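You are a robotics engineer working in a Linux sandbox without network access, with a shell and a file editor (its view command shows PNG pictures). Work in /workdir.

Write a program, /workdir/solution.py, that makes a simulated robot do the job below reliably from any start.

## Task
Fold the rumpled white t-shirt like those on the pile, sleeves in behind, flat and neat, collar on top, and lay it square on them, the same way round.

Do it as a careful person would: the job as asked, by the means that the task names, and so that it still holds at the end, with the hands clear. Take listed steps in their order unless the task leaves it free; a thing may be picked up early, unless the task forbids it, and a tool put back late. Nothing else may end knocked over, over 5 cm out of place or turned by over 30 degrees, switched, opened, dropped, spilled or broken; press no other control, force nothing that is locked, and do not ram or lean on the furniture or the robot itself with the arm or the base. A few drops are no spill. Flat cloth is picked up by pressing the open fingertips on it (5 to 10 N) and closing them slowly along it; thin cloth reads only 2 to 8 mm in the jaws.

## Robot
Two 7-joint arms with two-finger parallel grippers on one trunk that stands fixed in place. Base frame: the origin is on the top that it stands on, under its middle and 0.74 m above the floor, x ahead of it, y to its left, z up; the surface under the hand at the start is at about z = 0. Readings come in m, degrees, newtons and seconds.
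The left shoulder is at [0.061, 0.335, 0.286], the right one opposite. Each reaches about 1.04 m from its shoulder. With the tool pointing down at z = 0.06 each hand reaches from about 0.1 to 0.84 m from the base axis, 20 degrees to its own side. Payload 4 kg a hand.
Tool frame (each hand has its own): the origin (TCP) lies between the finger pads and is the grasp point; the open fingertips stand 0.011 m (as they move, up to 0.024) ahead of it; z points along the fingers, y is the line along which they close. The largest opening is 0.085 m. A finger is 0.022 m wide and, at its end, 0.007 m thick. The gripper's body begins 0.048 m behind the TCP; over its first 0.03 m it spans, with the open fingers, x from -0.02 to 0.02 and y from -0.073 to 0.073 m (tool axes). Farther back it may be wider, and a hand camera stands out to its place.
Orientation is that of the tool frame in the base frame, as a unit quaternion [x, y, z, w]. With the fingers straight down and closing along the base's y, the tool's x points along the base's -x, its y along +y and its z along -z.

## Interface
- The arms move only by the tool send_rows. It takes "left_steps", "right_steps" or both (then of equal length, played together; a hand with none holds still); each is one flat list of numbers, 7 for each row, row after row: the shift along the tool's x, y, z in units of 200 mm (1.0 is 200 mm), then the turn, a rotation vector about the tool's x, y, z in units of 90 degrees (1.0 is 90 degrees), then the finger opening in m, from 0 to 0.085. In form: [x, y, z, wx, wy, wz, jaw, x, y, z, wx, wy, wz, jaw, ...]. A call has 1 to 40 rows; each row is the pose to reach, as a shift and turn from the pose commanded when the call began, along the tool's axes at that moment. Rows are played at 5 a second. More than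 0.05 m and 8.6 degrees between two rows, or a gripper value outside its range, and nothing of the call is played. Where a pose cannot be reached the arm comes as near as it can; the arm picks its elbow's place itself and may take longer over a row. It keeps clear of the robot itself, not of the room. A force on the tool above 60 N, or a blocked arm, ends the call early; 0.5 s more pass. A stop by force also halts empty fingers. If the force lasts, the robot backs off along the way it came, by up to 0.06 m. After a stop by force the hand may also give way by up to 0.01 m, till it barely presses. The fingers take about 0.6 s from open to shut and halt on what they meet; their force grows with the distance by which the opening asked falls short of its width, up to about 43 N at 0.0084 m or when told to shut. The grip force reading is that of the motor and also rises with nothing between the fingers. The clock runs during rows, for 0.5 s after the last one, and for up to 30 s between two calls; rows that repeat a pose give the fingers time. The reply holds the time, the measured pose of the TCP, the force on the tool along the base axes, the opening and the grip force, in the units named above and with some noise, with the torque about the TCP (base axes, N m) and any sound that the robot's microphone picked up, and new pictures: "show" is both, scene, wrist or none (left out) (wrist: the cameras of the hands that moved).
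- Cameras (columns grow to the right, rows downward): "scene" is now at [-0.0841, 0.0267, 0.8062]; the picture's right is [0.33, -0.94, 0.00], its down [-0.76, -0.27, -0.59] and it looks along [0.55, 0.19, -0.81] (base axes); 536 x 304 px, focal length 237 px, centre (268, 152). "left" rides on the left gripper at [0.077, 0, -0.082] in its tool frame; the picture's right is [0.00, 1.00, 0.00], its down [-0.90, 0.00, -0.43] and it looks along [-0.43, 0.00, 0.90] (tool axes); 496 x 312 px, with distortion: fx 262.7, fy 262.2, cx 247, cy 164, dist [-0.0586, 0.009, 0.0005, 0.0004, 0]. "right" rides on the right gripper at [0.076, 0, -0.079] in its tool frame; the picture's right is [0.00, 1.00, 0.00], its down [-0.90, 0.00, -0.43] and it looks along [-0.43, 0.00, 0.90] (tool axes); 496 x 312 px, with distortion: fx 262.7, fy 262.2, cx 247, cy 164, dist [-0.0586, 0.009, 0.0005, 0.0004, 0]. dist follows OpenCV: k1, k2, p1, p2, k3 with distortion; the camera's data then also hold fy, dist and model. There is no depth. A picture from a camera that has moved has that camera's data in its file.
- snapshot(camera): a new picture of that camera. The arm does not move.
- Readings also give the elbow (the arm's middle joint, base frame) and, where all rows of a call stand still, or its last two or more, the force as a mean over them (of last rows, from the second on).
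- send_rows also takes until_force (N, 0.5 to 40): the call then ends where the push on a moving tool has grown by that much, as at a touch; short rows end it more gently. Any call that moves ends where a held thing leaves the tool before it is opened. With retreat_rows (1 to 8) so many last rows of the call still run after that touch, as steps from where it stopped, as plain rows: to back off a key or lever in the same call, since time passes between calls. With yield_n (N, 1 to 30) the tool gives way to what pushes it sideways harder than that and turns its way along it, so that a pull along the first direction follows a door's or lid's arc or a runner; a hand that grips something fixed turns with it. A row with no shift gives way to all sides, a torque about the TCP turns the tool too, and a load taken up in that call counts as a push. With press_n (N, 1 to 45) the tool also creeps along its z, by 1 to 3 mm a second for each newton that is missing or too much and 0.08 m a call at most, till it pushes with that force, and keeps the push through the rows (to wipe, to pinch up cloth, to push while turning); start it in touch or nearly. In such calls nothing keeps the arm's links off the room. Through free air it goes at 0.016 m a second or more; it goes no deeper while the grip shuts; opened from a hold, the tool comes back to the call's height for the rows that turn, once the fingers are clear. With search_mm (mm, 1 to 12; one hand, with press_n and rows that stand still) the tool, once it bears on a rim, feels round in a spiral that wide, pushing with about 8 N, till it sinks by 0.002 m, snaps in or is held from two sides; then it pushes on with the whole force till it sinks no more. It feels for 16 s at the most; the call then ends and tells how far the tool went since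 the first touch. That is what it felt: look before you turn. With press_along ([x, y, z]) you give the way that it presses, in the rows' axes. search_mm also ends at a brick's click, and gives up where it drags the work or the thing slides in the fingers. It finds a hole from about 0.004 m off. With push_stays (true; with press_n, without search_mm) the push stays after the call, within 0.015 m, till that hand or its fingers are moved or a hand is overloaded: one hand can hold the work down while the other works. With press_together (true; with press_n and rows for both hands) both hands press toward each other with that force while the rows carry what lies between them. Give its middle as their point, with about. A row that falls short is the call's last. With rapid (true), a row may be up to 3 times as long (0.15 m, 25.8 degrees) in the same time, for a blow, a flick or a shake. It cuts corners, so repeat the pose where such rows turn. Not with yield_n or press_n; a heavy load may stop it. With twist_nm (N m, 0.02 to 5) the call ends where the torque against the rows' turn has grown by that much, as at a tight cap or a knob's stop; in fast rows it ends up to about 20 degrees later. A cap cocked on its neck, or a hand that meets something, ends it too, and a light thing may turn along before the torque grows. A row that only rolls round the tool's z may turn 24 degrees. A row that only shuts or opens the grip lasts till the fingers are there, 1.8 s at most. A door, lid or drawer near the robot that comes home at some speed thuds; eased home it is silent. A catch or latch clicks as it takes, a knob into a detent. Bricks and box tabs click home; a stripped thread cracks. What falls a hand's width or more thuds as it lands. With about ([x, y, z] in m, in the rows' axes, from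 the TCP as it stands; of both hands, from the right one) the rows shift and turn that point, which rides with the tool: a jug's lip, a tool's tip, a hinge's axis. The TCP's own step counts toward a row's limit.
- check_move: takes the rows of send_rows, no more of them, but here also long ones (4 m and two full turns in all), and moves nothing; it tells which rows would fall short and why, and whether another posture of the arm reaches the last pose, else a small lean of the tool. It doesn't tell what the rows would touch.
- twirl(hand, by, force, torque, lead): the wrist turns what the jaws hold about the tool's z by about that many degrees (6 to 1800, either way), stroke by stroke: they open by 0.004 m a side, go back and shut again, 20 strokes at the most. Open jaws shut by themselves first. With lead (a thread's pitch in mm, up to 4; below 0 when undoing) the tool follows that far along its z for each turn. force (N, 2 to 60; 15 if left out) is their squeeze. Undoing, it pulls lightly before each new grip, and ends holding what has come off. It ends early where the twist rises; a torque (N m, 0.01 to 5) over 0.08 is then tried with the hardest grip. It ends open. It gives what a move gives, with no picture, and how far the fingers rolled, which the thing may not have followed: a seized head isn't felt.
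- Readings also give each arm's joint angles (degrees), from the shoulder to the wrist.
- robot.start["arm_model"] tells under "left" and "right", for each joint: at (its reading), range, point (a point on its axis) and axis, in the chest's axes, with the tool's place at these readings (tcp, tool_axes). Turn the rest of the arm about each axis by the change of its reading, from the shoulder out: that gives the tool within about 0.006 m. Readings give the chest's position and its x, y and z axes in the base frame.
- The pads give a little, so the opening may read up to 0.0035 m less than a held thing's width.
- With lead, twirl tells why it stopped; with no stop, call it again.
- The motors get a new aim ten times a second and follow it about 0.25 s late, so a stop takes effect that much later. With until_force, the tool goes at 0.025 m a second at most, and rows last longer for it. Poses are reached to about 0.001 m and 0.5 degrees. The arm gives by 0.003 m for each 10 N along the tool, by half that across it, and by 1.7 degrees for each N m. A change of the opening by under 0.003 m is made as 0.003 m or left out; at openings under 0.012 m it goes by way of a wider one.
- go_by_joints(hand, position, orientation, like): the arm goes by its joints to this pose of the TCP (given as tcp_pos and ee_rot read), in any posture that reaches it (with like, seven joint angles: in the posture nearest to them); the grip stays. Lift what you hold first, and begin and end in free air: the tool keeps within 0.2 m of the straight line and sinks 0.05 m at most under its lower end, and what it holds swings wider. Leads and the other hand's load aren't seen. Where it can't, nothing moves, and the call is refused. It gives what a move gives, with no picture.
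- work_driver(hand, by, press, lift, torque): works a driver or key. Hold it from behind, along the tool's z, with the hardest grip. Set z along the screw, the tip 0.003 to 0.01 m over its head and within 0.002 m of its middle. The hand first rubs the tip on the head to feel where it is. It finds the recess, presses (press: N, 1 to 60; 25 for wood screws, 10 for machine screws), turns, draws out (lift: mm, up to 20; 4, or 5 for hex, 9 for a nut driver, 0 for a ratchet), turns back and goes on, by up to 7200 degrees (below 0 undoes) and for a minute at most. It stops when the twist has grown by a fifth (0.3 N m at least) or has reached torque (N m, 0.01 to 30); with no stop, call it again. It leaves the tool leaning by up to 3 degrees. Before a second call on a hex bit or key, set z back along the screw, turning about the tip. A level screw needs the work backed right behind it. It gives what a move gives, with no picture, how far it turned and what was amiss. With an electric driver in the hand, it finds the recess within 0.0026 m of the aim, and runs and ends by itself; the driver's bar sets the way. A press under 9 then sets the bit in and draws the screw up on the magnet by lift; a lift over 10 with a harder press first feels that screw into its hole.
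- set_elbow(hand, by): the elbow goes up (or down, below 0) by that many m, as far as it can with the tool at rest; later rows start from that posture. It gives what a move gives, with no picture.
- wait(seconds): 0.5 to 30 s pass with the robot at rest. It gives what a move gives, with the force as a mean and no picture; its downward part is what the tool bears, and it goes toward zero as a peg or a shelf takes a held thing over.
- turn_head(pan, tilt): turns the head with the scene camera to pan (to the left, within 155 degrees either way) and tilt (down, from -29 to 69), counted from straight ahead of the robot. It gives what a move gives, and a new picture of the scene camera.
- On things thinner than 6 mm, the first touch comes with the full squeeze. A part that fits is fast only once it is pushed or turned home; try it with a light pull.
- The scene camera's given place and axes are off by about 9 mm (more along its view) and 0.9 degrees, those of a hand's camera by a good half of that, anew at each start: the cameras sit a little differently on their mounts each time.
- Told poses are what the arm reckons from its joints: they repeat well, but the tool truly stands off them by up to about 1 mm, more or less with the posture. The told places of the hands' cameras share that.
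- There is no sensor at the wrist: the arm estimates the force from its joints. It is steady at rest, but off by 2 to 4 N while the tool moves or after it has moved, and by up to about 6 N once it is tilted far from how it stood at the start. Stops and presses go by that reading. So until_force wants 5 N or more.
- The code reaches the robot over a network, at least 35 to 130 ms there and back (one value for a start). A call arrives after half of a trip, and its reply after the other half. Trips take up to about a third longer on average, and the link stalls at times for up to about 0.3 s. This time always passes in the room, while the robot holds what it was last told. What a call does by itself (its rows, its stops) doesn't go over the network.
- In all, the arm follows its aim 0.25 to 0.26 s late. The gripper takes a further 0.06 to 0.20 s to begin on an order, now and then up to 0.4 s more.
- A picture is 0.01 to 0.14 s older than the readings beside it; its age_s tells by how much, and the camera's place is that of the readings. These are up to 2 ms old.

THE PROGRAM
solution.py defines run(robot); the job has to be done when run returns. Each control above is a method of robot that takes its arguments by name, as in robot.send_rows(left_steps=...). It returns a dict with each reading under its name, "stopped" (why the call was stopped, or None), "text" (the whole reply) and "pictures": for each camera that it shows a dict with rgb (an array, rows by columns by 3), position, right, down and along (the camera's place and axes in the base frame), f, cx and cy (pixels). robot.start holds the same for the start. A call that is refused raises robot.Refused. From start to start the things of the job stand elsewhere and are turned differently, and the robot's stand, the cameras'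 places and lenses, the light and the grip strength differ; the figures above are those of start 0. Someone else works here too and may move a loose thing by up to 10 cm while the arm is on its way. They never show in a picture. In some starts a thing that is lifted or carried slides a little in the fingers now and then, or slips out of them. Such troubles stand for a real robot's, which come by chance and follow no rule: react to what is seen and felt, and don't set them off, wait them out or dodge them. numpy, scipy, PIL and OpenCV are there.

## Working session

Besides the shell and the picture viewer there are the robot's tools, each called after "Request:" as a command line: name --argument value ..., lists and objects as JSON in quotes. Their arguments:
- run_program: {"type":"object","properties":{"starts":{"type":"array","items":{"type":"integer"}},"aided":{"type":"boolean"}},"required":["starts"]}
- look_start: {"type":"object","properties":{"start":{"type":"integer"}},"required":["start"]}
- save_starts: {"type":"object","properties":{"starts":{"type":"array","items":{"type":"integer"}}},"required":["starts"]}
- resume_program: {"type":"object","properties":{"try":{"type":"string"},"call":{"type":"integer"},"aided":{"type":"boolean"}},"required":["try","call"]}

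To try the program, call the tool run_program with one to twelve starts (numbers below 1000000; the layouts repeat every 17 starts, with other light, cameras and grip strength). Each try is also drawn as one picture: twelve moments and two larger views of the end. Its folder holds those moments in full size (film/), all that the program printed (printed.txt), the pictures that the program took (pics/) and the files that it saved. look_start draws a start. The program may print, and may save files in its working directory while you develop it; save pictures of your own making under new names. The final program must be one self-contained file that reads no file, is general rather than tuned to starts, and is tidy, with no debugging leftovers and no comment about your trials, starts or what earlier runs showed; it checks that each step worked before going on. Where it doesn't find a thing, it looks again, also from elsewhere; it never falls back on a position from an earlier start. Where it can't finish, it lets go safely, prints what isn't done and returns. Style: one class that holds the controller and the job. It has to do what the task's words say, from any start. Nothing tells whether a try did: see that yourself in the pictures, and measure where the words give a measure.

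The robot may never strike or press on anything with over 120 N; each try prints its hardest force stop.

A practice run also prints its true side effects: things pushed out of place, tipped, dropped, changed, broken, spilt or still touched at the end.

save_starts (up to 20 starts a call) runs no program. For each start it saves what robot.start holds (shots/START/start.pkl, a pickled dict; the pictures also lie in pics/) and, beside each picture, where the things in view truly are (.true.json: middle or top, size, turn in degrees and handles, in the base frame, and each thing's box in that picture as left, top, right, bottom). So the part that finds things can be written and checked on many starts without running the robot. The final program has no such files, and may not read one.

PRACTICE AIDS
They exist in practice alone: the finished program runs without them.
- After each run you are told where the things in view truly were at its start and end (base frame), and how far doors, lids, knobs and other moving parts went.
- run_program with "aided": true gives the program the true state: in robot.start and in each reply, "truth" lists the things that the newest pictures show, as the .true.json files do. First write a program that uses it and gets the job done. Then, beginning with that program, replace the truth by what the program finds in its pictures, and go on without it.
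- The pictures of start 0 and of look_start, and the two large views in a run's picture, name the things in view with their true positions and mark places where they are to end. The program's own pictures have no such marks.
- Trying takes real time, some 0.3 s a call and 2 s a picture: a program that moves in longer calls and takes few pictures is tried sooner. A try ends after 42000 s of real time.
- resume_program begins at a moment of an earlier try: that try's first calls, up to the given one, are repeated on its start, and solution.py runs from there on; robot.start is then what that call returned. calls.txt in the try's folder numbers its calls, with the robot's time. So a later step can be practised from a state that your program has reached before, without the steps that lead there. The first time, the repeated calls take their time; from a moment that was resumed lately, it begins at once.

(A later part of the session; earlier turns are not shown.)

```bash
cd /workdir && sed -n 860,1270p job.py
```

```text
        """The height at which two pictures of a level surface agree best; None if they agree at none."""
        heights, scores = np.arange(0.005, 0.15, 0.002), []
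        for z in heights:
            a, b = (self.flattened(picture, cells, z)[0] for picture in (one, other))
            a, b = ((cv2.GaussianBlur(im, (0, 0), 1) / (cv2.GaussianBlur(im, (0, 0), 6) + 1))[mask] for im in (a, b))
            scores.append(np.corrcoef(a.ravel(), b.ravel())[0, 1])
        return heights[np.argmax(scores)] if max(scores) > max(0.6, np.median(scores) + 0.2) else None

    def outlined(self, view, mask):
        """Adds one blob to a view, with the points of its outline that are plainly seen."""
        ring = border(mask)
        view.mask, view.ring, view.plain = mask, view.cells[ring], grown(view.seen, -3)[ring]
        view.outline, view.centre = view.ring[view.plain], view.cells[mask].mean()
        view.cut = view.ring[grown(view.free & ~view.seen, 3)[ring] & grown(view.free, -8)[ring]]
        return view

    def look(self, height=0.56, z=0.004):
        """A top view of the whole shirt, whose edges are taken to lie at z."""
        for spots in ([] if self.last_seen is None else [self.last_seen], self.likely_places()):
            for spot in spots:
                views, cells, target, view = [], grid(spot, 0.55), spot, None
                while len(views) < 3:
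                    views.append(self.top_view(self.watch(target, height), cells, z))
                    if views[-1].vacated.sum() * CELL ** 2 > 0.002 and self.pile_has_moved():
                        raise Mishap("the pile has moved")
                    whole = self.merged(views)
                    masks = self.blobs(whole, 0.008)
                    if not masks:
                        break
                    view = self.outlined(whole, masks[0])
                    if len(view.cut) < 8 and abs(view.centre - spot) < 0.12 + len(views) - 1:
                        break
                    target = view.centre
                    if len(view.cut) >= 8:
                        target = (view.cut[len(view.cut) // 4] + view.cut.mean()) / 2
                if view and len(view.outline) > 40:
                    self.view, self.last_seen, view.z, view.with_pile = view, view.centre, z, True
                    return view
        raise Stuck("the shirt was not found")

    # ------------------------------------------------------- reading the shirt

    def pattern_distance(self, at):
        return sample(self.pattern_field, self.pattern_cells, at)

    @staticmethod
    def mirrored(at, normal, offset):
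        return at - 2 * normal * (dot(at - MIDDLE, normal) - offset)

    def creased_distance(self, at, normal, offset):
        """Signed distance to the outline of a shirt that is folded over along one line."""
        both = np.minimum(self.pattern_distance(at), self.pattern_distance(self.mirrored(at, normal, offset)))
        return np.maximum(both, dot(at - MIDDLE, normal) - offset)

    def list_creases(self):
        """Lines along which the shirt may lie folded over, with its middle and area then."""
        cells, creases = grid(MIDDLE, 0.36, 0.01).ravel(), []
        lines = [(angle, offset) for angle in np.radians(np.arange(0, 360, 10)) for offset in np.arange(0, 0.22, 0.02)]
        for angle, offset in lines + [(0, 0.5)]:
            inside = self.creased_distance(cells, np.exp(1j * angle), offset) < 0
            creases.append((angle, offset, cells[inside].mean(), inside.sum() * 1e-4))
        return [np.array(column) for column in zip(*creases)]

    @staticmethod
    def fitted(view, distance, guess):
        """Fits origin, turn and further numbers of a shape to the outline in a view."""
        def misses(p, at):
            return distance((at - complex(p[0], p[1])) * np.exp(-1j * p[2]), *p[3:])
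        p = optimize.least_squares(misses, guess, args=(view.outline[::3],), loss="cauchy", f_scale=0.005,
                                   diff_step=None, x_scale=0.05, max_nfev=40).x
        near = view.seen[::2, ::2] & (np.abs(view.cells[::2, ::2] - view.centre) < 0.45)
        model, real = misses(p, view.cells[::2, ::2][near]) < 0, view.mask[::2, ::2][near]
        return SimpleNamespace(origin=complex(p[0], p[1]), way=np.exp(1j * p[2]), rest=p[3:],
                               match=(model & real).sum() / max(1, (model | real).sum()),
                               miss=np.minimum(np.abs(misses(p, view.outline)), 0.02).mean())

    def recognise(self, view):
        """The shirt that explains a view best, flat or folded over along one line."""
        area = view.mask.sum() * CELL ** 2
        angle, offset, middle, size = self.creases
        near = np.argsort(np.abs(np.log(size / area / 1.05)))[:220]
        angle, offset, middle = angle[near], offset[near], middle[near]
        points = view.outline[np.linspace(0, len(view.outline) - 1, 50).astype(int)] - view.centre
        turns = np.radians(np.arange(0, 360, 7.5))
        local = points * np.exp(-1j * turns)[:, None, None] + middle[:, None]
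        misses = np.abs(self.creased_distance(local, np.exp(1j * angle)[:, None], offset[:, None])).mean(-1)
        fits = []
        for _ in range(14):
            turn, i = np.unravel_index(misses.argmin(), misses.shape)
            origin = view.centre - middle[i] * np.exp(1j * turns[turn])
            fits.append(self.fitted(view, lambda at, a, d: self.creased_distance(at, np.exp(1j * a), d),
                                    [origin.real, origin.imag, turns[turn], angle[i], offset[i]]))
            misses[np.ix_(np.cos(turns - turns[turn]) > 0.95,
                          (np.cos(angle - angle[i]) > 0.9) & (np.abs(offset - offset[i]) < 0.05))] = 9
        return min(fits, key=lambda fit: fit.miss - 0.03 * fit.match)

    def flat_fit(self, view):
        """The flat shirt that comes nearest to a view."""
        turns = np.radians(np.arange(0, 360, 7.5))
        local = (view.outline[::6] - view.centre) * np.exp(-1j * turns)[:, None] + MIDDLE
        misses = np.abs(self.pattern_distance(local)).mean(1)
        dips = np.flatnonzero((misses <= np.roll(misses, 1)) & (misses <= np.roll(misses, -1)))
        origins = view.centre - MIDDLE * np.exp(1j * turns)
        return min((self.fitted(view, self.pattern_distance, [origins[i].real, origins[i].imag, turns[i]])
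                    for i in dips), key=lambda fit: fit.miss - 0.03 * fit.match)

    @staticmethod
    def edge_near(view, at, inward, limit=0.05):
        """Where a line toward the cloth meets its edge near a place; None if it does not."""
        line = at + inward * np.arange(-limit, limit + 0.02, 0.001)
        covered = sample(view.mask, view.cells, line[:, None] + inward * 1j * np.array([-0.006, 0, 0.006])).mean(1) > 0.5
        starts = np.flatnonzero(~covered[:-21] & covered[1:-20] & covered[20:-1])
        return line[min(starts, key=lambda i: abs(line[i] - at))] if len(starts) else None

    def pairs_to_hold(self, view, fit):
        """Shoulders or hem corners that lie free, and which way their front will face when lifted."""
        normal, offset = np.exp(1j * fit.rest[0]), fit.rest[1]
        pairs = []
        for name, (spot, sense, _) in HOLDS.items():
            spots = np.array([spot, np.conj(spot)])
            bites = spots + sense * BITE
            beyond, opposite = dot(bites - MIDDLE, normal) - offset, self.mirrored(bites, normal, offset)
            covered = (self.pattern_distance(opposite) < 0) & (np.abs(opposite.imag) < HALF_WIDTH) & (np.abs(beyond) > 0.04)
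            if covered.any() or (beyond.min() < -0.015 and beyond.max() > 0.015):
                continue
            lies = (lambda at: self.mirrored(at, normal, offset)) if beyond.sum() > 0 else (lambda at: at)
            inward = fit.way * unit(lies(bites[0]) - lies(spots[0]))
            edges = [self.edge_near(view, fit.origin + fit.way * lies(s), inward) for s in spots]
            if None in edges:
                continue
            local = lies((view.cells[view.ink & grown(view.mask, -2)] - fit.origin) / fit.way)
            chest = (local.real > 0.17) & (local.real < (0.36 if name == "shoulders" else 0.25))
            face_up = chest.sum() * CELL ** 2 > 1.2e-4
            pairs.append(SimpleNamespace(name=name, held=np.array(edges) + BITE * inward, inward=inward,
                                         front=inward if face_up else -inward))
        return pairs

    def grips_on_outline(self, view):
        """Places on the outline to pinch, their inward directions, and their merit: cuffs are best, then the hem."""
        ring = ndimage.gaussian_filter1d(view.ring.real, 2, mode="wrap") + 1j * ndimage.gaussian_filter1d(
            view.ring.imag, 2, mode="wrap")
        inward = 1j * unit(np.roll(ring, -6) - np.roll(ring, 6))
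        if sample(view.mask, view.cells, ring + 0.008 * inward).mean() < 0.5:
            inward = -inward
        patch = ring[:, None, None] + inward[:, None, None] * (
            np.arange(0.002, 0.026, 0.001)[:, None] + 1j * np.linspace(-0.016, 0.016, 9))
        shade = sample(np.log(view.rgb.max(-1) + 4), view.cells, patch)
        line = np.minimum(shade[:, :-8], shade[:, 8:]) - shade[:, 4:-4]
        stitched = np.clip(np.percentile(line, 30, axis=2).max(1) / 0.08, 0, 1)
        stitched *= sample(view.ink, view.cells, patch).mean((1, 2)) < 0.05
        hem = np.clip(ndimage.uniform_filter1d(stitched, 111, mode="wrap") / 0.2 - 1, 0, 1)
        disc = grid(0, 0.045, 0.006).ravel()
        bulk = sample(view.mask, view.cells, ring[:, None] + disc[np.abs(disc) < 0.045]).mean(1)
        firm = sample(view.mask, view.cells, patch[:, -8:]).mean((1, 2)) > 0.9
        merit = np.where(view.plain & firm, stitched - 0.6 * hem + 2 * (0.5 - bulk), -9)
        peaks = np.flatnonzero(merit == ndimage.maximum_filter1d(merit, 15, mode="wrap"))
        best = peaks[np.argsort(-merit[peaks])[:8]]
        return ring[best], inward[best], merit[best]

    # ---------------------------------------------------------------- handling

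    def holds(self, hand):
        return self.jaw[hand] == 0 and self.now[hand + "_grip_width"] > 0.0008

    def still_there(self, hand):
        """Whether the newest picture of a hand shows the cloth below it where it was seen before."""
        below, eye = place(self.pose_of(hand)), self.picture(hand)["position"]
        cells = grid(below, 0.2)
        sights = cells + (cells - place(eye)) * np.linspace(0, self.view.z, 5)[:, None, None] / (eye[2] - self.view.z)
        cloth, seen = (sample(mask, self.view.cells, sights, 0) > 0 for mask in (self.view.mask, self.view.seen))
        bare, cloth, seen = ~grown(cloth.any(0), 5), cloth[0], seen.all(0)
        view = self.top_view(hand, cells, self.view.z, self.view.with_pile, bare)
        known = view.seen & seen & (np.abs(cells - below) < 0.09)
        wrong = known & np.where(view.cloth, bare, grown(cloth, -5))
        return (view.seen & bare).sum() < 30 or wrong.sum() <= 0.08 * known.sum()

    @staticmethod
    def pinching(p, inward, width, gap):
        """The pose at which the fingertips, that far apart, stand gap over the table with the inner one at p."""
        x, z = tool_axes(p)
        ahead, rise = np.interp(width, [0, 0.03, 0.05], [FINGER, 0.0232, 0.0205]), abs(np.cross(z, x)[2])
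        return changed(p, -inward * width / 2, 0.009 * abs(x[2]) + (width / 2 + 0.005) * rise - ahead * z[2] + gap, width)

    def approach(self, choice, opening):
        """Brings the open fingers over their places, parks an idle arm and makes sure that the work can be done."""
        if choice.cost > FEASIBLE:
            raise Mishap("the arms cannot do that there")
        goals, hovers = {}, {}
        for hand, poses, q in zip(choice.hands, choice.poses, choice.postures):
            goals[hand], hovers[hand] = q, [changed(poses[0], jaw=opening)]
            if len(choice.hands) == 1:
                passed = self.follow(hand, q, between(poses, 5))
                goals[OTHER[hand]] = self.parking(OTHER[hand], passed, place(poses[0]))[0]
        self.travel(goals)
        self.move(hovers, "wrist")
        if not all(self.still_there(hand) for hand in choice.hands):
            raise Mishap("the cloth has moved")
        if not self.in_reach(dict(zip(choice.hands, choice.poses[:, 1:]))):
            raise Mishap("the arms would fall short")

    def pinch(self, choice, gap, opening):
        """Presses the open fingertips on the cloth and closes the outer finger toward the inner one."""
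        empty = {hand: (poses[1], inward) for hand, poses, inward in zip(choice.hands, choice.poses, choice.inward)}

        def go(*stages):
            self.move({hand: [self.pinching(*spot, share * opening, gap + above) for share, above in stages]
                       for hand, spot in empty.items()})

        for _ in range(3):
            go((1, 0.02), (1, 0.005), (1, 0), (1, 0), (0.74, 0), (0.48, 0), (0, 0), (0, 0), (0, 0))
            empty = {hand: (changed(p, 0.005 * inward), inward) for hand, (p, inward) in empty.items()
                     if not self.holds(hand)}
            if not empty:
                return
            go((0, 0.02), (1, 0.02))
            gap -= 0.001
        raise Mishap("the cloth was not caught")

    def handle(self, choice, gap=0.0005, opening=0.03, gently=False):
        """Pinches the cloth, takes it along the chosen ways and lets it go, brushing over its edge unless gently."""
        self.approach(choice, opening)
        self.pinch(choice, gap, opening)
        self.trail, ways = dict(zip(choice.hands, choice.poses[:, 1:-2])), {}
        for hand, poses in zip(choice.hands, choice.poses):
            end, swept, lifted = (changed(p, jaw=opening) for p in poses[-3:])
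            release = [changed(end, jaw=0.017), swept] if gently else [end, changed((end + swept) / 2, z=end[2] + 0.002)]
            ways[hand] = [*poses[2:-2], poses[-3], *release, swept, lifted]
        self.move(ways)
        self.trail, self.doubt = {}, 0.0

    @contextmanager
    def recovering(self):
        """After a mishap in the steps within, frees the hands for another try."""
        try:
            yield
        except Mishap as mishap:
            print("trying again:", mishap)
            self.let_go()

    def let_go(self):
        """Takes held cloth back the way it came, opens the hands and raises them."""
        trail, self.trail = self.trail, {}
        self.doubt = min(self.doubt + 0.7, 2.8)
        try:
            if any(self.holds(hand) for hand in trail):
                fine = {hand: between(poses, 8) for hand, poses in trail.items()}
                reached = sum(np.linalg.norm(poses[:, :3] - self.pose_of(hand)[:3], axis=1)
                              for hand, poses in fine.items()).argmin()
                self.move({hand: [changed(p, z=max(p[2], 0.05)) for p in poses[[reached, *range(reached // 8 * 8, -1, -8)]]]
                           for hand, poses in fine.items()})
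        except Mishap as mishap:
            print("letting go here:", mishap)
        for hand in HANDS:
            p = changed(self.pose_of(hand), jaw=max(self.jaw[hand], 0.05))
            try:
                self.move({hand: [p, changed(p, z=max(p[2], HOVER))]})
            except Mishap as mishap:
                print(f"the {hand} hand stays low:", mishap)

    @staticmethod
    def laying(held, inward, lifted, end, way, turn, drop, drag, stretch=0.0):
        """Ways on which two hands lift cloth that then hangs by drop, turn it and draw it down flat along way."""
        centre, low, high = held.mean(-1), FINGER + drop + 0.025, FINGER + drop + 0.05
        start, off = end - way * (drop + drag), (held - centre[..., None])[..., None]
        centres = np.stack(np.broadcast_arrays(centre, lifted, (lifted + start) / 2, start, end - 0.05 * way, end), 1)
        turns = np.exp(1j * np.angle(turn)[:, None] * np.array([0, 0.3, 0.65, 1, 1, 1]))[:, None]
        apart = off + unit(off) * stretch * np.array([0, 0.3, 0.5, 0.5, 0.5, 0.5])
        return (centres[:, None] + apart * turns,
                np.array([FINGER, high, high, low, 0.06, FINGER + 0.008]), np.asarray(inward)[..., None] * turns)

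    # ------------------------------------------------------------ spreading out

    def draw_out(self, view, grips, level=0.0):
        """Hangs the shirt up by one of the grips, which lie on that level, and draws it down in a line; returns its end."""
        edge, inward, merit = grips
        strip = (np.linspace(-0.05, 0.48, 12)[:, None] + 1j * np.array([-0.08, 0, 0.08])).ravel()
        tip, way, cost = self.placements(strip, np.array([0, 0.46]), 4)
        cost += self.plan(tip[:, None, None] + way[:, None, None] * np.array([[0.03], [0.44]]), FINGER,
                          way[:, None, None] * np.array([[1], [-1]])).cost
        lines = tip[:, None] + way[:, None] * np.array([-0.06, 0.2, 0.42, 0.46])
        heights = np.array([FINGER + level, 0.3, 0.56, 0.33, 0.08, FINGER + 0.008])
        dragging = self.plan(lines[:, None], heights[2:], way[:, None, None]).cost + np.abs(tip - view.centre)
        line, grip = combinations(np.argsort(cost + dragging)[:30], np.arange(len(edge)))
        held = edge[grip] + BITE * inward[grip]
        at = np.c_[held, (view.centre + 0.6 * held + 0.4 * lines[line, 0]) / 2, lines[line]]
        across = inward[grip, None] * np.exp(1j * np.angle(-way[line] / inward[grip])[:, None] * [0, 0.25, 0.55, 0.85, 1, 1])
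        choice = self.choose(self.plan(at[:, None], heights, across[:, None], hover=HOVER + level),
                             cost[line] - 6 * merit[grip] + over(0.03, self.room(edge[grip], not level), 0.01))
        best = line[choice.index]
        self.handle(choice, level + 0.0005)
        self.last_seen = tip[best] + 0.23 * way[best]
        return lines[best, -1] + 0.04 * way[best]

    @staticmethod
    def far_ends(view, near):
        """The two ends of a drawn-out shirt, the one near a place first, and the ways into the cloth there."""
        far = view.ring[np.abs(view.ring - near).argmax()]
        tips = np.array([view.ring[np.argmax(np.abs(view.ring - far) - 0.3 * np.abs(view.ring - near))], far])
        inward = np.array([unit(view.cells[view.mask & (np.abs(view.cells - tip) < 0.05)].mean() - tip) for tip in tips])
        return tips + 0.004 * inward, inward

    def spreading_places(self):
        """Places where a shirt held by two far ends can be laid so that its other corners come within reach."""
        points = (np.linspace(-0.32, 0.02, 7)[:, None] + 1j * np.linspace(-0.2, 0.2, 9)).ravel()
        origin, way, cost = self.placements(points, np.array([0.21j, -0.21j, -0.28 + 0.14j, -0.28 - 0.14j]), 5, 0.02)
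        for pair, inward in (([-0.27 + 0.135j, -0.27 - 0.135j], 1), ([-0.11 + 0.17j, -0.26 - 0.03j], 0.8 - 0.6j),
                             ([-0.11 - 0.17j, -0.26 + 0.03j], 0.8 + 0.6j)):
            at = origin[:, None, None] + way[:, None, None] * np.array(pair)[:, None]
            cost = cost + 0.5 * np.minimum(self.plan(at, FINGER, inward * way[:, None, None]).cost, 3 * FEASIBLE)
        at = origin[:, None, None] + way[:, None, None] * (np.array([[0.2j], [-0.2j]]) + [-0.36, 0])
        descent = self.plan(at, FINGER + np.array([0.315, 0.008]), 1j * way[:, None, None]).cost
        best = np.argsort(cost + descent + over(descent, 0.7 * FEASIBLE, 1))[:70]
        return origin[best], way[best], cost[best]

    def open_up(self, view, ends, inward):
        """Lifts the shirt by its two far ends and lays it out between the hands."""
        held = ends + BITE * inward
        line, places = unit(held[0] - held[1]), self.spreading_places()
        index, lifted = combinations(np.arange(len(places[0])), [held.mean(), (held.mean() + EASY_SPOT) / 2])
        origin, way, cost = (part[index] for part in places)
        turn = 1j * way / line * np.sign(dot(1j * way, line) + 1e-6)
        choice = self.choose(self.plan(*self.laying(held, inward, lifted, origin, way, turn, 0.29, 0.07)),
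                             cost + np.abs(origin - 0.3 * way - held.mean()) + 5 * np.abs(lifted - held.mean()))
        self.handle(choice)
        self.last_seen = origin[choice.index] - 0.14 * way[choice.index]

    def folding_cost(self, origin, way):
        """How hard the hardest fold is for a shirt face down at each of the places, and how hard all that is left."""
        line = self.pile.width / 2
        steps = [self.side_fold(np.array([0.035 + HALF_WIDTH * 1j * side, 0.305 + 0.24j * side]), side, line) for side in (1, -1)]
        steps += [self.half_fold(start + np.array([1j, -1j]) * (line - 0.025), end) for start, end in ((0, LENGTH), (LENGTH, 0))]
        here, turn = origin[:, None, None], way[:, None, None]
        costs = np.array([self.plan(here + turn * at[:, [0, 2, -1]], z[..., [0, 2, -1]], turn * across, 0.02).cost
                          for at, z, across in steps])
        some = np.maximum(costs[:2].max(0), costs[2:].min(0)) <= 1.5 * FEASIBLE
        ends = np.full((2, len(origin)), 2 * FEASIBLE)
        if some.any():
            ends[:, some] = [self.finishing_cost(origin[some], way[some], sense) for sense in (1, -1)]
        hardest = np.maximum(costs[:2].max(0), np.maximum(costs[2:], 0.6 * ends).min(0))
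        return hardest, costs[:2].sum(0) + (costs[2:] + 0.7 * ends).min(0) + over(hardest, 0.6 * FEASIBLE, 1.6)

    def shirt_points(self):
        points = grid(MIDDLE, 0.3, 0.05).ravel()
        return np.concatenate([points[self.pattern_distance(points) < 0], PATTERN, np.linspace(-0.14j, 0.14j, 6) - 0.015])

    def places_to_lay(self, name):
        """Good places to fold the shirt at, with lengths of drag, if it is laid there by the named corners."""
        if self.folding_places is None:
            handled = np.array([0.03 + 0.12j, 0.03 - 0.12j, 0.3 + 0.2j, 0.3 - 0.2j, 0.38])
            origin, way, cost = self.placements(self.shirt_points(), handled, 8, 0.025)
            self.folding_places = origin, way, cost + self.folding_cost(origin, way)[1]
        index, drag = combinations(np.argsort(self.folding_places[2])[:130], [0.065, 0.13])
        origin, way, cost = (part[index] for part in self.folding_places)
        spot, sense, drop = HOLDS[name]
        held = np.array([spot, np.conj(spot)]) + sense * BITE
        at = held[:, None] + sense * (drop + drag)[:, None, None] * np.array([1, 0])
        cost = cost + self.crowding(origin + way * at[:, :, 0].mean(1), way, np.array([-0.16j, 0, 0.16j]), 0.0) - 20 * drag
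        descent = self.plan(origin[:, None, None] + way[:, None, None] * at, FINGER + np.array([drop + 0.025, 0.008]),
                            way[:, None, None]).cost
        best = np.argsort(cost + descent)[:60]
        return origin[best], way[best], drag[best], cost[best]

    def plan_laying(self, view, pairs, wanted):
        """The best way to lift the shirt by a pair of corners and lay it face down where it can be folded."""
        options = []
        for pair in pairs:
            (spot, sense, drop), places = HOLDS[pair.name], self.places_to_lay(pair.name)
            above = (pair.held.mean() + 2 * view.centre) / 3
            index, lifted = combinations(np.arange(len(places[0])), [above, pair.held.mean(), (above + EASY_SPOT) / 2, EASY_SPOT])
            origin, way, drag, cost = (part[index] for part in places)
            line = unit(pair.held[0] - pair.held[1])
            front = 1j * line * np.sign(dot(pair.front, 1j * line))
            plan = self.plan(*self.laying(pair.held, pair.inward, lifted, origin + way * (spot.real + sense * BITE),
                                          -sense * way, -sense * way / front, drop, drag, 0.008))
            plan.middle, plan.drag = origin + MIDDLE * way, drag
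            cost = cost + 8 * (pair.name != wanted) + 5 * np.abs(lifted - above) + np.abs(plan.middle - view.centre)
            options.append(SimpleNamespace(name=pair.name, **vars(self.choose(plan, cost))))
        return min(options, key=lambda option: option.total, default=None)

    def flaws(self, view, shirt):
        """How far a shirt is from lying flat on its face where it can be folded: 1 is just good, infinite will not do."""
        local = (view.cells - shirt.origin) / shirt.way
        body = (np.abs(local.imag) < HALF_WIDTH) & (np.abs(local.real - MIDDLE) < 0.25)
        body[body] = self.pattern_distance(local[body]) < -0.006
        judged = body & (view.seen | (self.room(view.cells) < -0.005))

        def bare(part):
            return 1 - view.mask[judged & part].mean() if (judged & part).any() else 0.0

        inner = grown(view.mask, -5)
        if (bare(body) > 0.06 or shirt.match < 0.8 or bare(local.real > 0.36) > 0.3
                or (view.ink & inner).sum() * CELL ** 2 > 1.2e-4):
            return {"shape": np.inf}
        grooves = cv2.morphologyEx(cv2.GaussianBlur(np.log(view.rgb[..., 2] + 4), (0, 0), 1.3), cv2.MORPH_BLACKHAT,
                                   cv2.getStructuringElement(cv2.MORPH_ELLIPSE, (9, 9))) > 0.06
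        middle = inner & (np.abs(local.imag) < 0.115) & (np.abs(local.real - 0.2) < 0.168)
        return {"pleats": grooves[middle].sum() * CELL ** 2 / 0.0016,
                "corners": max(bare((side * local.imag > 0.11) & (local.real < 0.06)) for side in (1, -1)) / 0.35,
                "ends": max(sum(bare((np.abs(local.imag - side * 0.06) < 0.04) & end) for end in (
                    local.real < 0.04, local.real > 0.375)) for side in (1, -1)) / 0.3,
                "place": (self.folding_cost(np.array([shirt.origin]), np.array([shirt.way]))[0][0] / FEASIBLE) ** 2}

    def spread_out(self):
        """Works on the shirt till it lies flat on its face; returns its place."""
        drawn_end, draws, lays, held_by = None, 0, 0, None
        for _ in range(36):
            with self.recovering():
                view = self.look()
                if self.home and drawn_end is None:
                    self.return_pile(view.cells[view.mask][::40])
                    view = self.look()
```

```bash
cd /workdir && sed -n 1270,1680p job.py
```

```text
                    view = self.look()
                if drawn_end is not None and self.doubt < 2:
                    ends, inward = self.far_ends(view, drawn_end)
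                    if abs(ends[0] - ends[1]) > 0.42 - 0.03 * draws:
                        self.open_up(view, ends, inward)
                        drawn_end = None
                    else:
                        drawn_end, draws = self.draw_out(view, (ends[1:], inward[1:], np.zeros(1))), draws + 1
                    continue
                shirt = self.flat_fit(view)
                worst = max(self.flaws(view, shirt).values())
                good = worst < 1 + 0.35 * max(lays - 2, 0) + 0.2 * self.doubt
                if good and (held_by == "hem" or lays > 2 or self.doubt > 1):
                    return shirt
                fit = self.recognise(view)
                pairs = self.pairs_to_hold(view, fit) if fit.match > 0.8 and view.mask.sum() * CELL ** 2 > 0.06 else []
                choice = self.plan_laying(view, [pair for pair in pairs if pair.name == "hem" or not good],
                                          "shoulders" if held_by == "hem" else "hem")
                if good and (not choice or choice.cost > 0.7 * FEASIBLE):
                    return shirt
                if choice and choice.cost <= FEASIBLE and self.doubt < 2 and (lays % 5 < 4 or worst < 3):
                    self.handle(choice)
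                    self.last_seen, held_by, lays = choice.middle, choice.name, lays + 1
                else:
                    drawn_end = self.draw_out(view, self.grips_on_outline(view))
                    draws, lays, held_by = 0, lays + (lays % 5 == 4), None
        raise Stuck("the shirt could not be spread out flat")

    # ----------------------------------------------------------------- folding

    SENSE_BIAS = 0

    @staticmethod
    def side_fold(edges, side, line):
        """Ways on the shirt that turn points of one side over the line at that distance from its middle."""
        sleeve = edges.real[:, None] > 0.2
        line = line + 0.012 * sleeve        # the yoke folds in a wide bend, so the sleeve is taken less far
        radius = np.maximum(side * edges.imag[:, None] - SIDE_BITE - line, 0.01)
        angles = np.radians([0, 45, 90, 135, 180])
        across = line + radius * np.cos(angles) - 0.012 * angles / np.pi
        z = FINGER + (0.75 * radius + 0.008) * np.sin(angles) + 0.013 * angles / np.pi
        return edges.real[:, None] + 0.013 * sleeve * angles / np.pi + 1j * side * across, z, -1j * side

    @staticmethod
    def half_fold(edges, other_end):
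        """Ways on the shirt that take one end over to the other, so that the collar ends beyond the hem."""
        sense = np.sign((other_end - edges.mean()).real)
        held = edges + sense * BITE
        angles, off = np.radians([0, 45, 90, 135, 180]), held.imag - held.imag.mean()
        ends = other_end - 0.01 - sense * BITE + 1j * (off + 0.004 * np.sign(off))
        radius = (ends - held)[:, None] / 2
        z = FINGER + 0.75 * np.abs(radius) * np.sin(angles) + 0.018 * angles / np.pi
        return held[:, None] + radius * (1 - np.cos(angles)), z, sense

    def plan_fold(self, shirt, at, z, inward, sweep):
        """The best way to follow ways on the shirt, pinching square to the edge or askew."""
        twists = np.array(list(product((0, 0.35, -0.35), repeat=len(at))))[..., None]
        plan = self.plan(shirt.origin + shirt.way * at, z, shirt.way * inward * np.exp(1j * twists), sweep)
        return self.choose(plan, 4 * np.abs(twists).sum((1, 2)))

    def sticking_out(self, view, shirt, side, line):
        """The points of the hem and of the sleeve that lie well beyond a fold line."""
        local = (view.cells - shirt.origin) / shirt.way
        hidden = ~view.seen & grown(view.mask, 14) & (np.abs(local.imag) < min(shirt.reach[side], HALF_WIDTH))
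        local, edges = local[view.mask | hidden & (self.pattern_distance(local) < 0)], []
        for part in (local[np.abs(local.real - local.real[np.abs(local.imag) < line].min() - 0.03) < 0.012],
                     local[local.real > 0.2]):
            outmost = np.percentile(side * part.imag, 99.8 if len(part) > 3000 else 99) if len(part) else 0
            if outmost > line + 0.018:
                edges.append(part.real[side * part.imag > outmost - 0.02].mean() + 1j * side * outmost)
        return np.array(edges)

    def refit(self, view, shirt, folded):
        """The place of a shirt and how far its sides reach, after the named side, if any, has been folded in."""
        def distance(at, reach):
            one, other = (reach if side == folded else shirt.reach[side] for side in (1, -1))
            return np.max([self.pattern_distance(at), at.imag - one, -at.imag - other], axis=0)

        fits = []
        for reach in (self.pile.width / 2, HALF_WIDTH + 0.05):
            origin = view.centre - shirt.way * self.pattern_cells[distance(self.pattern_cells, reach) < 0].mean()
            fits.append(self.fitted(view, distance, [origin.real, origin.imag, np.angle(shirt.way), reach]))
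        fit = min(fits, key=lambda one: one.miss - 0.03 * one.match)
        if fit.match < 0.78:
            raise Misshapen("the shirt lost its shape")
        fit.reach = {side: fit.rest[0] if side == folded else shirt.reach[side] for side in (1, -1)}
        return fit

    def fold_sides(self, shirt):
        """Folds one side and then the other onto the back, till nothing sticks out."""
        half, folds, view, side = self.pile.width / 2 - 0.002, 0, self.view, 0
        shirt.reach = {1: 1.0, -1: 1.0}
        sides = sorted((1, -1), key=lambda s: box_distance(shirt.origin + shirt.way * (MIDDLE + 0.2j * s), self.pile))
        for _ in range(10):
            with self.recovering():
                if view is None:
                    view = self.look()
                    shirt = self.refit(view, shirt, side)
                seen, view = view, None
                for side in sides:
                    other = shirt.reach[-side]
                    line = np.clip(2 * half - other, half - 0.008, half + 0.008) if other < half + 0.025 else half
                    edges = self.sticking_out(seen, shirt, side, line if folds < 2 else max(line, half) + 0.006)
                    if len(edges):
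                        break
                else:
                    return shirt
                if folds == 5:
                    break
                for some in (edges, edges[-1:]):
                    choice = self.plan_fold(shirt, *self.side_fold(some, side, line), 0.02)
                    if choice.cost <= FEASIBLE and self.doubt < 2:
                        break
                self.handle(choice, gently=True)
                folds += 1
        raise Misshapen("the sides do not stay folded")

    def finishing_cost(self, origin, way, sense):
        """How hard stacking is after shirts at these places are folded toward the collar (sense 1) or the hem (-1)."""
        cost = self.stacking_cost(origin + way * (LENGTH / 2 + 0.108 * sense), sense * way, -way)
        return np.minimum(cost - self.places_for_pile()[1][0], 2 * FEASIBLE) - sense * self.SENSE_BIAS

    def fold_in_half(self, shirt):
        """Folds the strip in half; returns the way to the packet's open end and whether the collar is on top."""
        view, strip_area, done = self.view, self.view.mask.sum(), None
        for _ in range(5):
            with self.recovering():
                if view is None:
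                    view = self.look()
                    if done and view.mask.sum() < 0.7 * strip_area:
                        return done
                    shirt = self.refit(view, shirt, 0)
                seen, view, options = view, None, []
                local = (seen.cells[seen.mask] - shirt.origin) / shirt.way
                ends = np.percentile(local.real, [0.5, 99.8])
                spans = np.array([np.percentile(local.imag[np.abs(local.real - end) < 0.06], [2, 98]) for end in ends])
                for sense in (1, -1):
                    (end, other_end), (span, other_span) = ends[::sense], spans[::sense]
                    other_end, sides = other_end + 1j * other_span.mean(), span + [0.021, -0.021]
                    edges = [self.edge_near(seen, shirt.origin + shirt.way * (end + 1j * across), sense * shirt.way)
                             for across in sides]
                    if None not in edges:
                        ways = self.half_fold((np.array(edges) - shirt.origin) / shirt.way, other_end)
                        choice = self.plan_fold(shirt, *ways, SWEEP)
                        options.append((choice.total + self.finishing_cost(np.array([shirt.origin]), np.array([shirt.way]),
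                                                                           sense)[0], sense, choice))
                if not options:
                    break
                _, sense, choice = min(options)
                done = sense * shirt.way, sense < 0
                self.handle(choice, 0.0015)
                self.last_seen = shirt.origin + shirt.way * (MIDDLE + sense * 0.1)
                return done
        raise Misshapen("the shirt could not be folded in half")

    # ---------------------------------------------------------------- stacking

    def map_pushes(self):
        """Places for the pile, its own first, with the costs of laying the shirt on it there and of pushes between them."""
        if self.pushes is None:
            pile = self.home or self.pile
            spots = np.array(sorted(pile.centre + pile.way * grid(0, 0.52, 0.04).ravel(), key=lambda s: abs(s - pile.centre)))
            room = self.room(spots[:, None] + pile.way * rim_of(pile), False).min(1)
            spots = spots[(room >= min(room[0], 0.035)) & (spots.real >= min(spots[0].real, 0.2))]
            shifts, graphs = spots - spots[:, None], np.full((2, len(spots), len(spots)), np.inf)
            halfway = np.array([np.abs((spot + spots)[:, None] / 2 - spots).argmin(1) for spot in spots])
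            for loaded, quarter, hand in product((0, 1), range(4), HANDS):
                inward = pile.way * 1j ** quarter
                behind = spots - inward * ((pile.width if quarter % 2 else pile.length) / 2 + 0.03)
                ways = np.broadcast_arrays(behind[:, None, None], [0.17, 0.019], -1j * inward)
                cost = self.rehearse(self.easiest_poses(*ways, (hand,), PUSH_LEANS[loaded])[1], (hand,), 2)[0]
                cost = np.maximum(np.maximum(cost, cost[:, None]), cost[halfway])
                graphs[loaded] = np.minimum(graphs[loaded], self.push_cost(shifts / inward, cost))
            grips, inward, _, _, leans = self.packet_grips(pile)
            at = spots[:, None, None] + pile.way * (grips[:, None] + [-0.21, 0])
            laying = self.plan(at, pile.top + np.array([0.25, 0.04]), pile.way * inward[:, None], 0.012, leans, 0.18).cost
            self.pushes = spots, laying, graphs
        return self.pushes

    @staticmethod
    def push_cost(shift, strain):
        """The cost of a push by so much along and across the normal of the pushed side."""
        slant = np.abs(np.angle(shift))
        return (2 + 5 * np.abs(shift) + 6 * slant ** 2 + over(slant, 0.47, 0.06) + over(np.abs(shift), PUSH, 0.005)
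                + strain + over(strain, 0.7 * FEASIBLE, 1))

    def blocking(self, cloth, spots):
        """The cost of cloth with these points being in the pile's way, for each of the pile's places."""
        gaps = box_distance(cloth[..., None] - (spots - self.pile.centre), self.pile).min(-2, initial=1)
        return over(0.045, gaps, 0.006) * (np.abs(spots - self.pile.centre) > 0.03)

    def places_for_pile(self, cloth=NOTHING):
        """Where to have the pile when the shirt is laid on it, with the cost of that and of sliding it there and home."""
        spots, laying, (bare, loaded) = self.map_pushes()
        there = dijkstra(bare + self.blocking(cloth, spots), indices=np.abs(spots - self.pile.centre).argmin())
        cost = laying + 0.25 * (there + dijkstra(loaded.T, indices=0))
        return spots[cost.argsort()], np.sort(cost)

    def plan_pushes(self, goals, way, cloth):
        """Plans to push the pile toward each goal with the sides of the open fingers, turning it toward a way."""
        pile = self.pile
        shifts = goals - pile.centre
        quarter = np.round(np.angle(shifts / pile.way) / (np.pi / 2))
        inward, depth = pile.way * 1j ** quarter, np.where(quarter % 2, pile.width, pile.length) / 2
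        turn = np.clip(np.angle(way / pile.way), -0.08 - 1.5 * np.abs(shifts), 0.08 + 1.5 * np.abs(shifts))
        slant = np.clip(np.angle(shifts / inward) - turn / 2, -0.5, 0.5)
        ahead, aside = inward * np.exp(1j * (slant + turn / 2)), np.clip(-depth * np.tan(slant), -0.028, 0.028)
        touch = inward * (1j * aside - depth - 0.013)
        at = pile.centre + np.c_[touch - 0.028 * inward, touch, touch * np.exp(1j * turn) + ahead * dot(shifts, ahead)]
        bulge = -2.6 * aside        # the pile's sides are rounded, so off their middle they slant
        across = -1j * inward[:, None] * np.exp(1j * np.c_[bulge, bulge, bulge + turn])
        plan = self.plan(at[:, None], 0.019, across[:, None], -0.02, PUSH_LEANS[int(self.loaded)], 0.17, 0.0)
        return plan, self.push_cost(shifts / inward, plan.cost) + over(0.06, np.abs(at[:, :1] - cloth).min(1, initial=1), 0.005)

    def push_pile(self, choice):
        pile = self.pile
        self.approach(choice, 0.085)
        hand, (_, behind, touch, end, back, lifted) = choice.hands[0], (changed(p, jaw=0.085) for p in choice.poses[0])
        self.move({hand: [behind]})
        self.home = self.home or SimpleNamespace(**vars(pile))
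        try:
            self.move({hand: [touch, end, end]}, step=0.02)
        finally:
            pile.centre += place(self.pose_of(hand) - touch)
            self.folding_places = None
        self.move({hand: [back, lifted]})
        self.doubt = 0.0

    def slide_pile(self, goal, way, tolerance, cloth=NOTHING):
        """Slides the pile round the cloth to a place, looking at it after each push; returns whether it got there."""
        for tries in range(14):
            with self.recovering():
                self.pile_has_moved()
                pile, (spots, _, graphs) = self.pile, self.map_pushes()
                if max(abs(goal - pile.centre), 0.1 * abs(np.angle(pile.way / way))) < tolerance + 0.0015 * tries:
                    return True
                graph, blocked, off = graphs[int(self.loaded)], self.blocking(cloth, spots), np.abs(spots - pile.centre)
                near = (off > 0.018) & (off < PUSH + 0.03)
                plan, graph[off.argmin(), near] = self.plan_pushes(spots[near], way, cloth)
                onward = blocked + dijkstra((graph + blocked).T, indices=np.abs(spots - goal).argmin())
                choice = self.choose(plan, (graph[off.argmin()] + onward)[near] - plan.cost)
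                if choice.total > 150:
                    return False
                self.push_pile(choice)
        return False

    def return_pile(self, cloth=NOTHING):
        """Slides the pile back to where it stood; returns whether it is there."""
        if self.home and self.slide_pile(self.home.centre, self.home.way, 0.018, cloth):
            self.home = self.pushes = None
        return not self.home

    def packet(self, way, collar_up):
        """Looks at the folded shirt: its way points to its open end, its front to where the collar faces when it hangs."""
        view = self.look(0.42, 0.018)
        box = self.box_round(view, view.mask, way)
        if box.fill < 0.8 or abs(box.length - self.pile.length) > 0.04 or abs(box.width - self.pile.width) > 0.035:
            raise Misshapen("the folded shirt is out of shape")
        box.front, box.level = box.way if collar_up else -box.way, 0.0
        return box

    MODE = "sides"

    def packet_grips(self, packet):
        """Where to pinch the open end of the folded shirt, the ways into it there, the opening and the leans."""
        back, within, slant, opening = {"end": (0.042, 0.022, 0, 0.046), "sides": (0.05, 0.032, 90, 0.04),
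                                        "corners": (0.046, 0.03, 45, 0.046)}[self.MODE]
        sides, slant = np.array([1, -1]), np.radians(slant)
        first, last = LOW_LEANS + 0j, WIDE_LEANS + 0j
        if slant:
            first = LOW_LEANS - 0.26j * np.sin(slant)
            last = np.pi / 180 * np.array([-15j, -29j, -43j, 20 - 20j, -20 - 20j, 22 - 36j, -22 - 36j])
        return (packet.length / 2 - back + 1j * sides * (packet.width / 2 - within), -np.exp(1j * sides * slant),
                opening, first, last)

    def plan_carrying(self, packet, centre, way, level):
        """Plans to lift the folded shirt by its open end and draw it down, collar on top, at each place."""
        middle, lying, centre, way = np.broadcast_arrays(packet.centre, packet.way, centre, way)
        grips, inward, _, first, last = self.packet_grips(packet)
        held, drop = middle[:, None] + lying[:, None] * grips, packet.length / 2 + grips[0].real
        at, z, across = self.laying(held, lying[:, None] * inward, held.mean(1) - 0.7 * drop * lying,
                                    centre + way * (grips[0].real + 0.004), way, way / packet.front, drop, 0.035, 0.004)
        z = z + [packet.level, self.pile.top - 0.015, self.pile.top - 0.015, level + 0.005, level + 0.015, level + 0.012]
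        return self.plan(at, z, across, -0.018 * inward, np.array([first] * 2 + [last] * 7)[:, None], 0.18)

    def stacking_cost(self, centre, way, front):
        """How hard it is to get folded shirts at these places onto the pile."""
        goals, costs = (part[:60] for part in self.places_for_pile())
        costs = costs + self.blocking(centre[:, None] + way[:, None] * rim_of(self.pile), goals)
        best = np.c_[costs.argmin(1), (costs + 12 * np.abs(goals - centre[:, None])).argmin(1)]
        packets = SimpleNamespace(centre=centre.repeat(2), way=way.repeat(2), front=front.repeat(2), level=0.0,
                                  length=self.pile.length, width=self.pile.width)
        carrying = self.plan_carrying(packets, goals[best.ravel()], self.pile.way, self.pile.top).cost
        return (np.take_along_axis(costs, best, 1) + carrying.reshape(-1, 2)).min(1)

    def carry(self, packet, choice):
        self.handle(choice, packet.level + (0.003 if self.MODE == "end" else 0.001), self.packet_grips(packet)[2], gently=True)

    def put_aside(self, packet):
        """Lays the folded shirt where it is easier to take to the pile from; returns the way to its open end."""
        centre, way, cost = self.placements(rim_of(packet), np.array([0.13, -0.1]), 12, 0.03)
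        cost += np.minimum(self.stacking_cost(centre, way, way), 3 * FEASIBLE) + 2 * np.abs(np.angle(way / self.pile.way))
        choice = self.choose(self.plan_carrying(packet, centre, way, 0.0), cost + 2 * np.abs(centre - packet.centre))
        self.carry(packet, choice)
        self.last_seen = centre[choice.index]
        return way[choice.index]

    def stack(self, way, collar_up):
        """Takes the folded shirt to the pile, which is first slid within reach of both hands if need be."""
        self.pile_has_moved()
        slides = asides = 0
        for _ in range(9):
            with self.recovering():
                self.MODE = self.MODE if collar_up else "end"
                packet = self.packet(way, collar_up)
                cloth = self.view.cells[self.view.mask][::20]
                centres, costs = self.places_for_pile(cloth)
                stays = np.abs(centres - self.pile.centre) == np.abs(centres - self.pile.centre).min()
                best = np.argsort(costs - 1e3 * stays)[:40]
                centres, costs = np.where(stays, self.pile.centre, centres)[best], (costs + 3 * slides * ~stays)[best]
                choice = self.choose(self.plan_carrying(packet, centres, self.pile.way, self.pile.top), 0.7 * costs)
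                if choice.total > (1.5 + asides) * FEASIBLE or choice.cost > FEASIBLE:
                    if asides == 3:
                        break
                    way, collar_up, asides = self.put_aside(packet), True, asides + 1
                elif choice.index:
                    self.slide_pile(centres[choice.index], self.pile.way, 0.025, cloth)
                    slides += 1
                else:
                    self.carry(packet, choice)
                    self.loaded = True
                    return packet
        raise Misshapen("the folded shirt could not be taken to the pile")

    def overhang(self):
        """How far the shirt sticks out over the pile's two ends and its two sides."""
        pile = self.pile
        box = self.box_in_view(self.watch(pile.centre, 0.42), pile.centre, pile.top + 0.012, pile.way)
        if not box:
            raise Misshapen("the shirt is not seen on the pile")
        self.load_shift, self.load_turn = (box.centre - pile.centre) / pile.way, box.way / pile.way
        local = (self.view.cells[self.view.mask] - pile.centre) / pile.way
        ends = np.array([np.percentile(part, [0.3, 99.7]) for part in (local.real, local.imag)])
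        return ends * [-1, 1] + CELL - np.array([[pile.length], [pile.width]]) / 2

    def square_up(self, packet):
        """Lays the shirt on the pile anew till it sticks out nowhere."""
        pile = self.pile
        for tries in range(4):
            with self.recovering():
                beyond = self.overhang()
                if beyond.max() < 0.012 + 0.001 * tries:
                    return
                if beyond.max() > 0.06 or beyond.min(1).max() > 0.012 or tries == 3:
                    break
                slack = np.array([pile.length - packet.length, pile.width - packet.width]) / 2
                off = np.where(beyond.max(1) > 0.004, (beyond.max(1) + slack) * np.sign(beyond[:, 1] - beyond[:, 0]), 0)
                packet.centre, packet.way, packet.front, packet.level = pile.centre + pile.way * complex(*off), pile.way, pile.way, pile.top
                self.carry(packet, self.choose(self.plan_carrying(packet, np.array([pile.centre]), pile.way, pile.top)))
        raise Misshapen("the shirt does not lie square on the pile")

    def take_off(self):
        """Draws the shirt off the pile and onto the table."""
        self.return_pile()
        for _ in range(4):
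            with self.recovering():
                self.pile_has_moved()
                inward = self.pile.way * np.array([1, 1j, -1, -1j])
                self.draw_out(self.view, (self.pile.centre - 0.07 * inward, inward, np.zeros(4)), self.pile.top + 0.003)
                self.loaded, self.load_shift, self.load_turn = False, 0, 1
                return
        raise Stuck("the shirt lies on the pile, but not neatly")

    def survey(self):
        """Finds the table, the pile and the shirt, and makes sure of the cameras."""
        self.find_table()
        with self.recovering():
            self.check_walls()
        self.find_pile()
        for _ in range(3):
            with self.recovering():
                self.look()
                self.calibrate_cameras()
                self.pile_has_moved()
                self.feel_pile()
                self.pile = self.pile_in_view(self.watch(self.pile.centre, 0.42), self.pile.centre, self.pile.top) or self.pile
                return

    def run(self):
        try:
            self.survey()
            for _ in range(3):
                try:
                    if self.loaded:
                        self.take_off()
                    self.square_up(self.stack(*self.fold_in_half(self.fold_sides(self.spread_out()))))
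                    if not self.return_pile():
                        raise Stuck("the pile could not be put back in its place")
                    return
                except Misshapen as fault:
                    print("starting over:", fault)
            self.return_pile(NOTHING if self.loaded else self.look().outline)
            raise Stuck("the shirt could not be folded neatly")
        except (Stuck, Mishap) as problem:
            self.let_go()
            print("not done:", problem)


def run(robot):
    ShirtFolder(robot).run()
```

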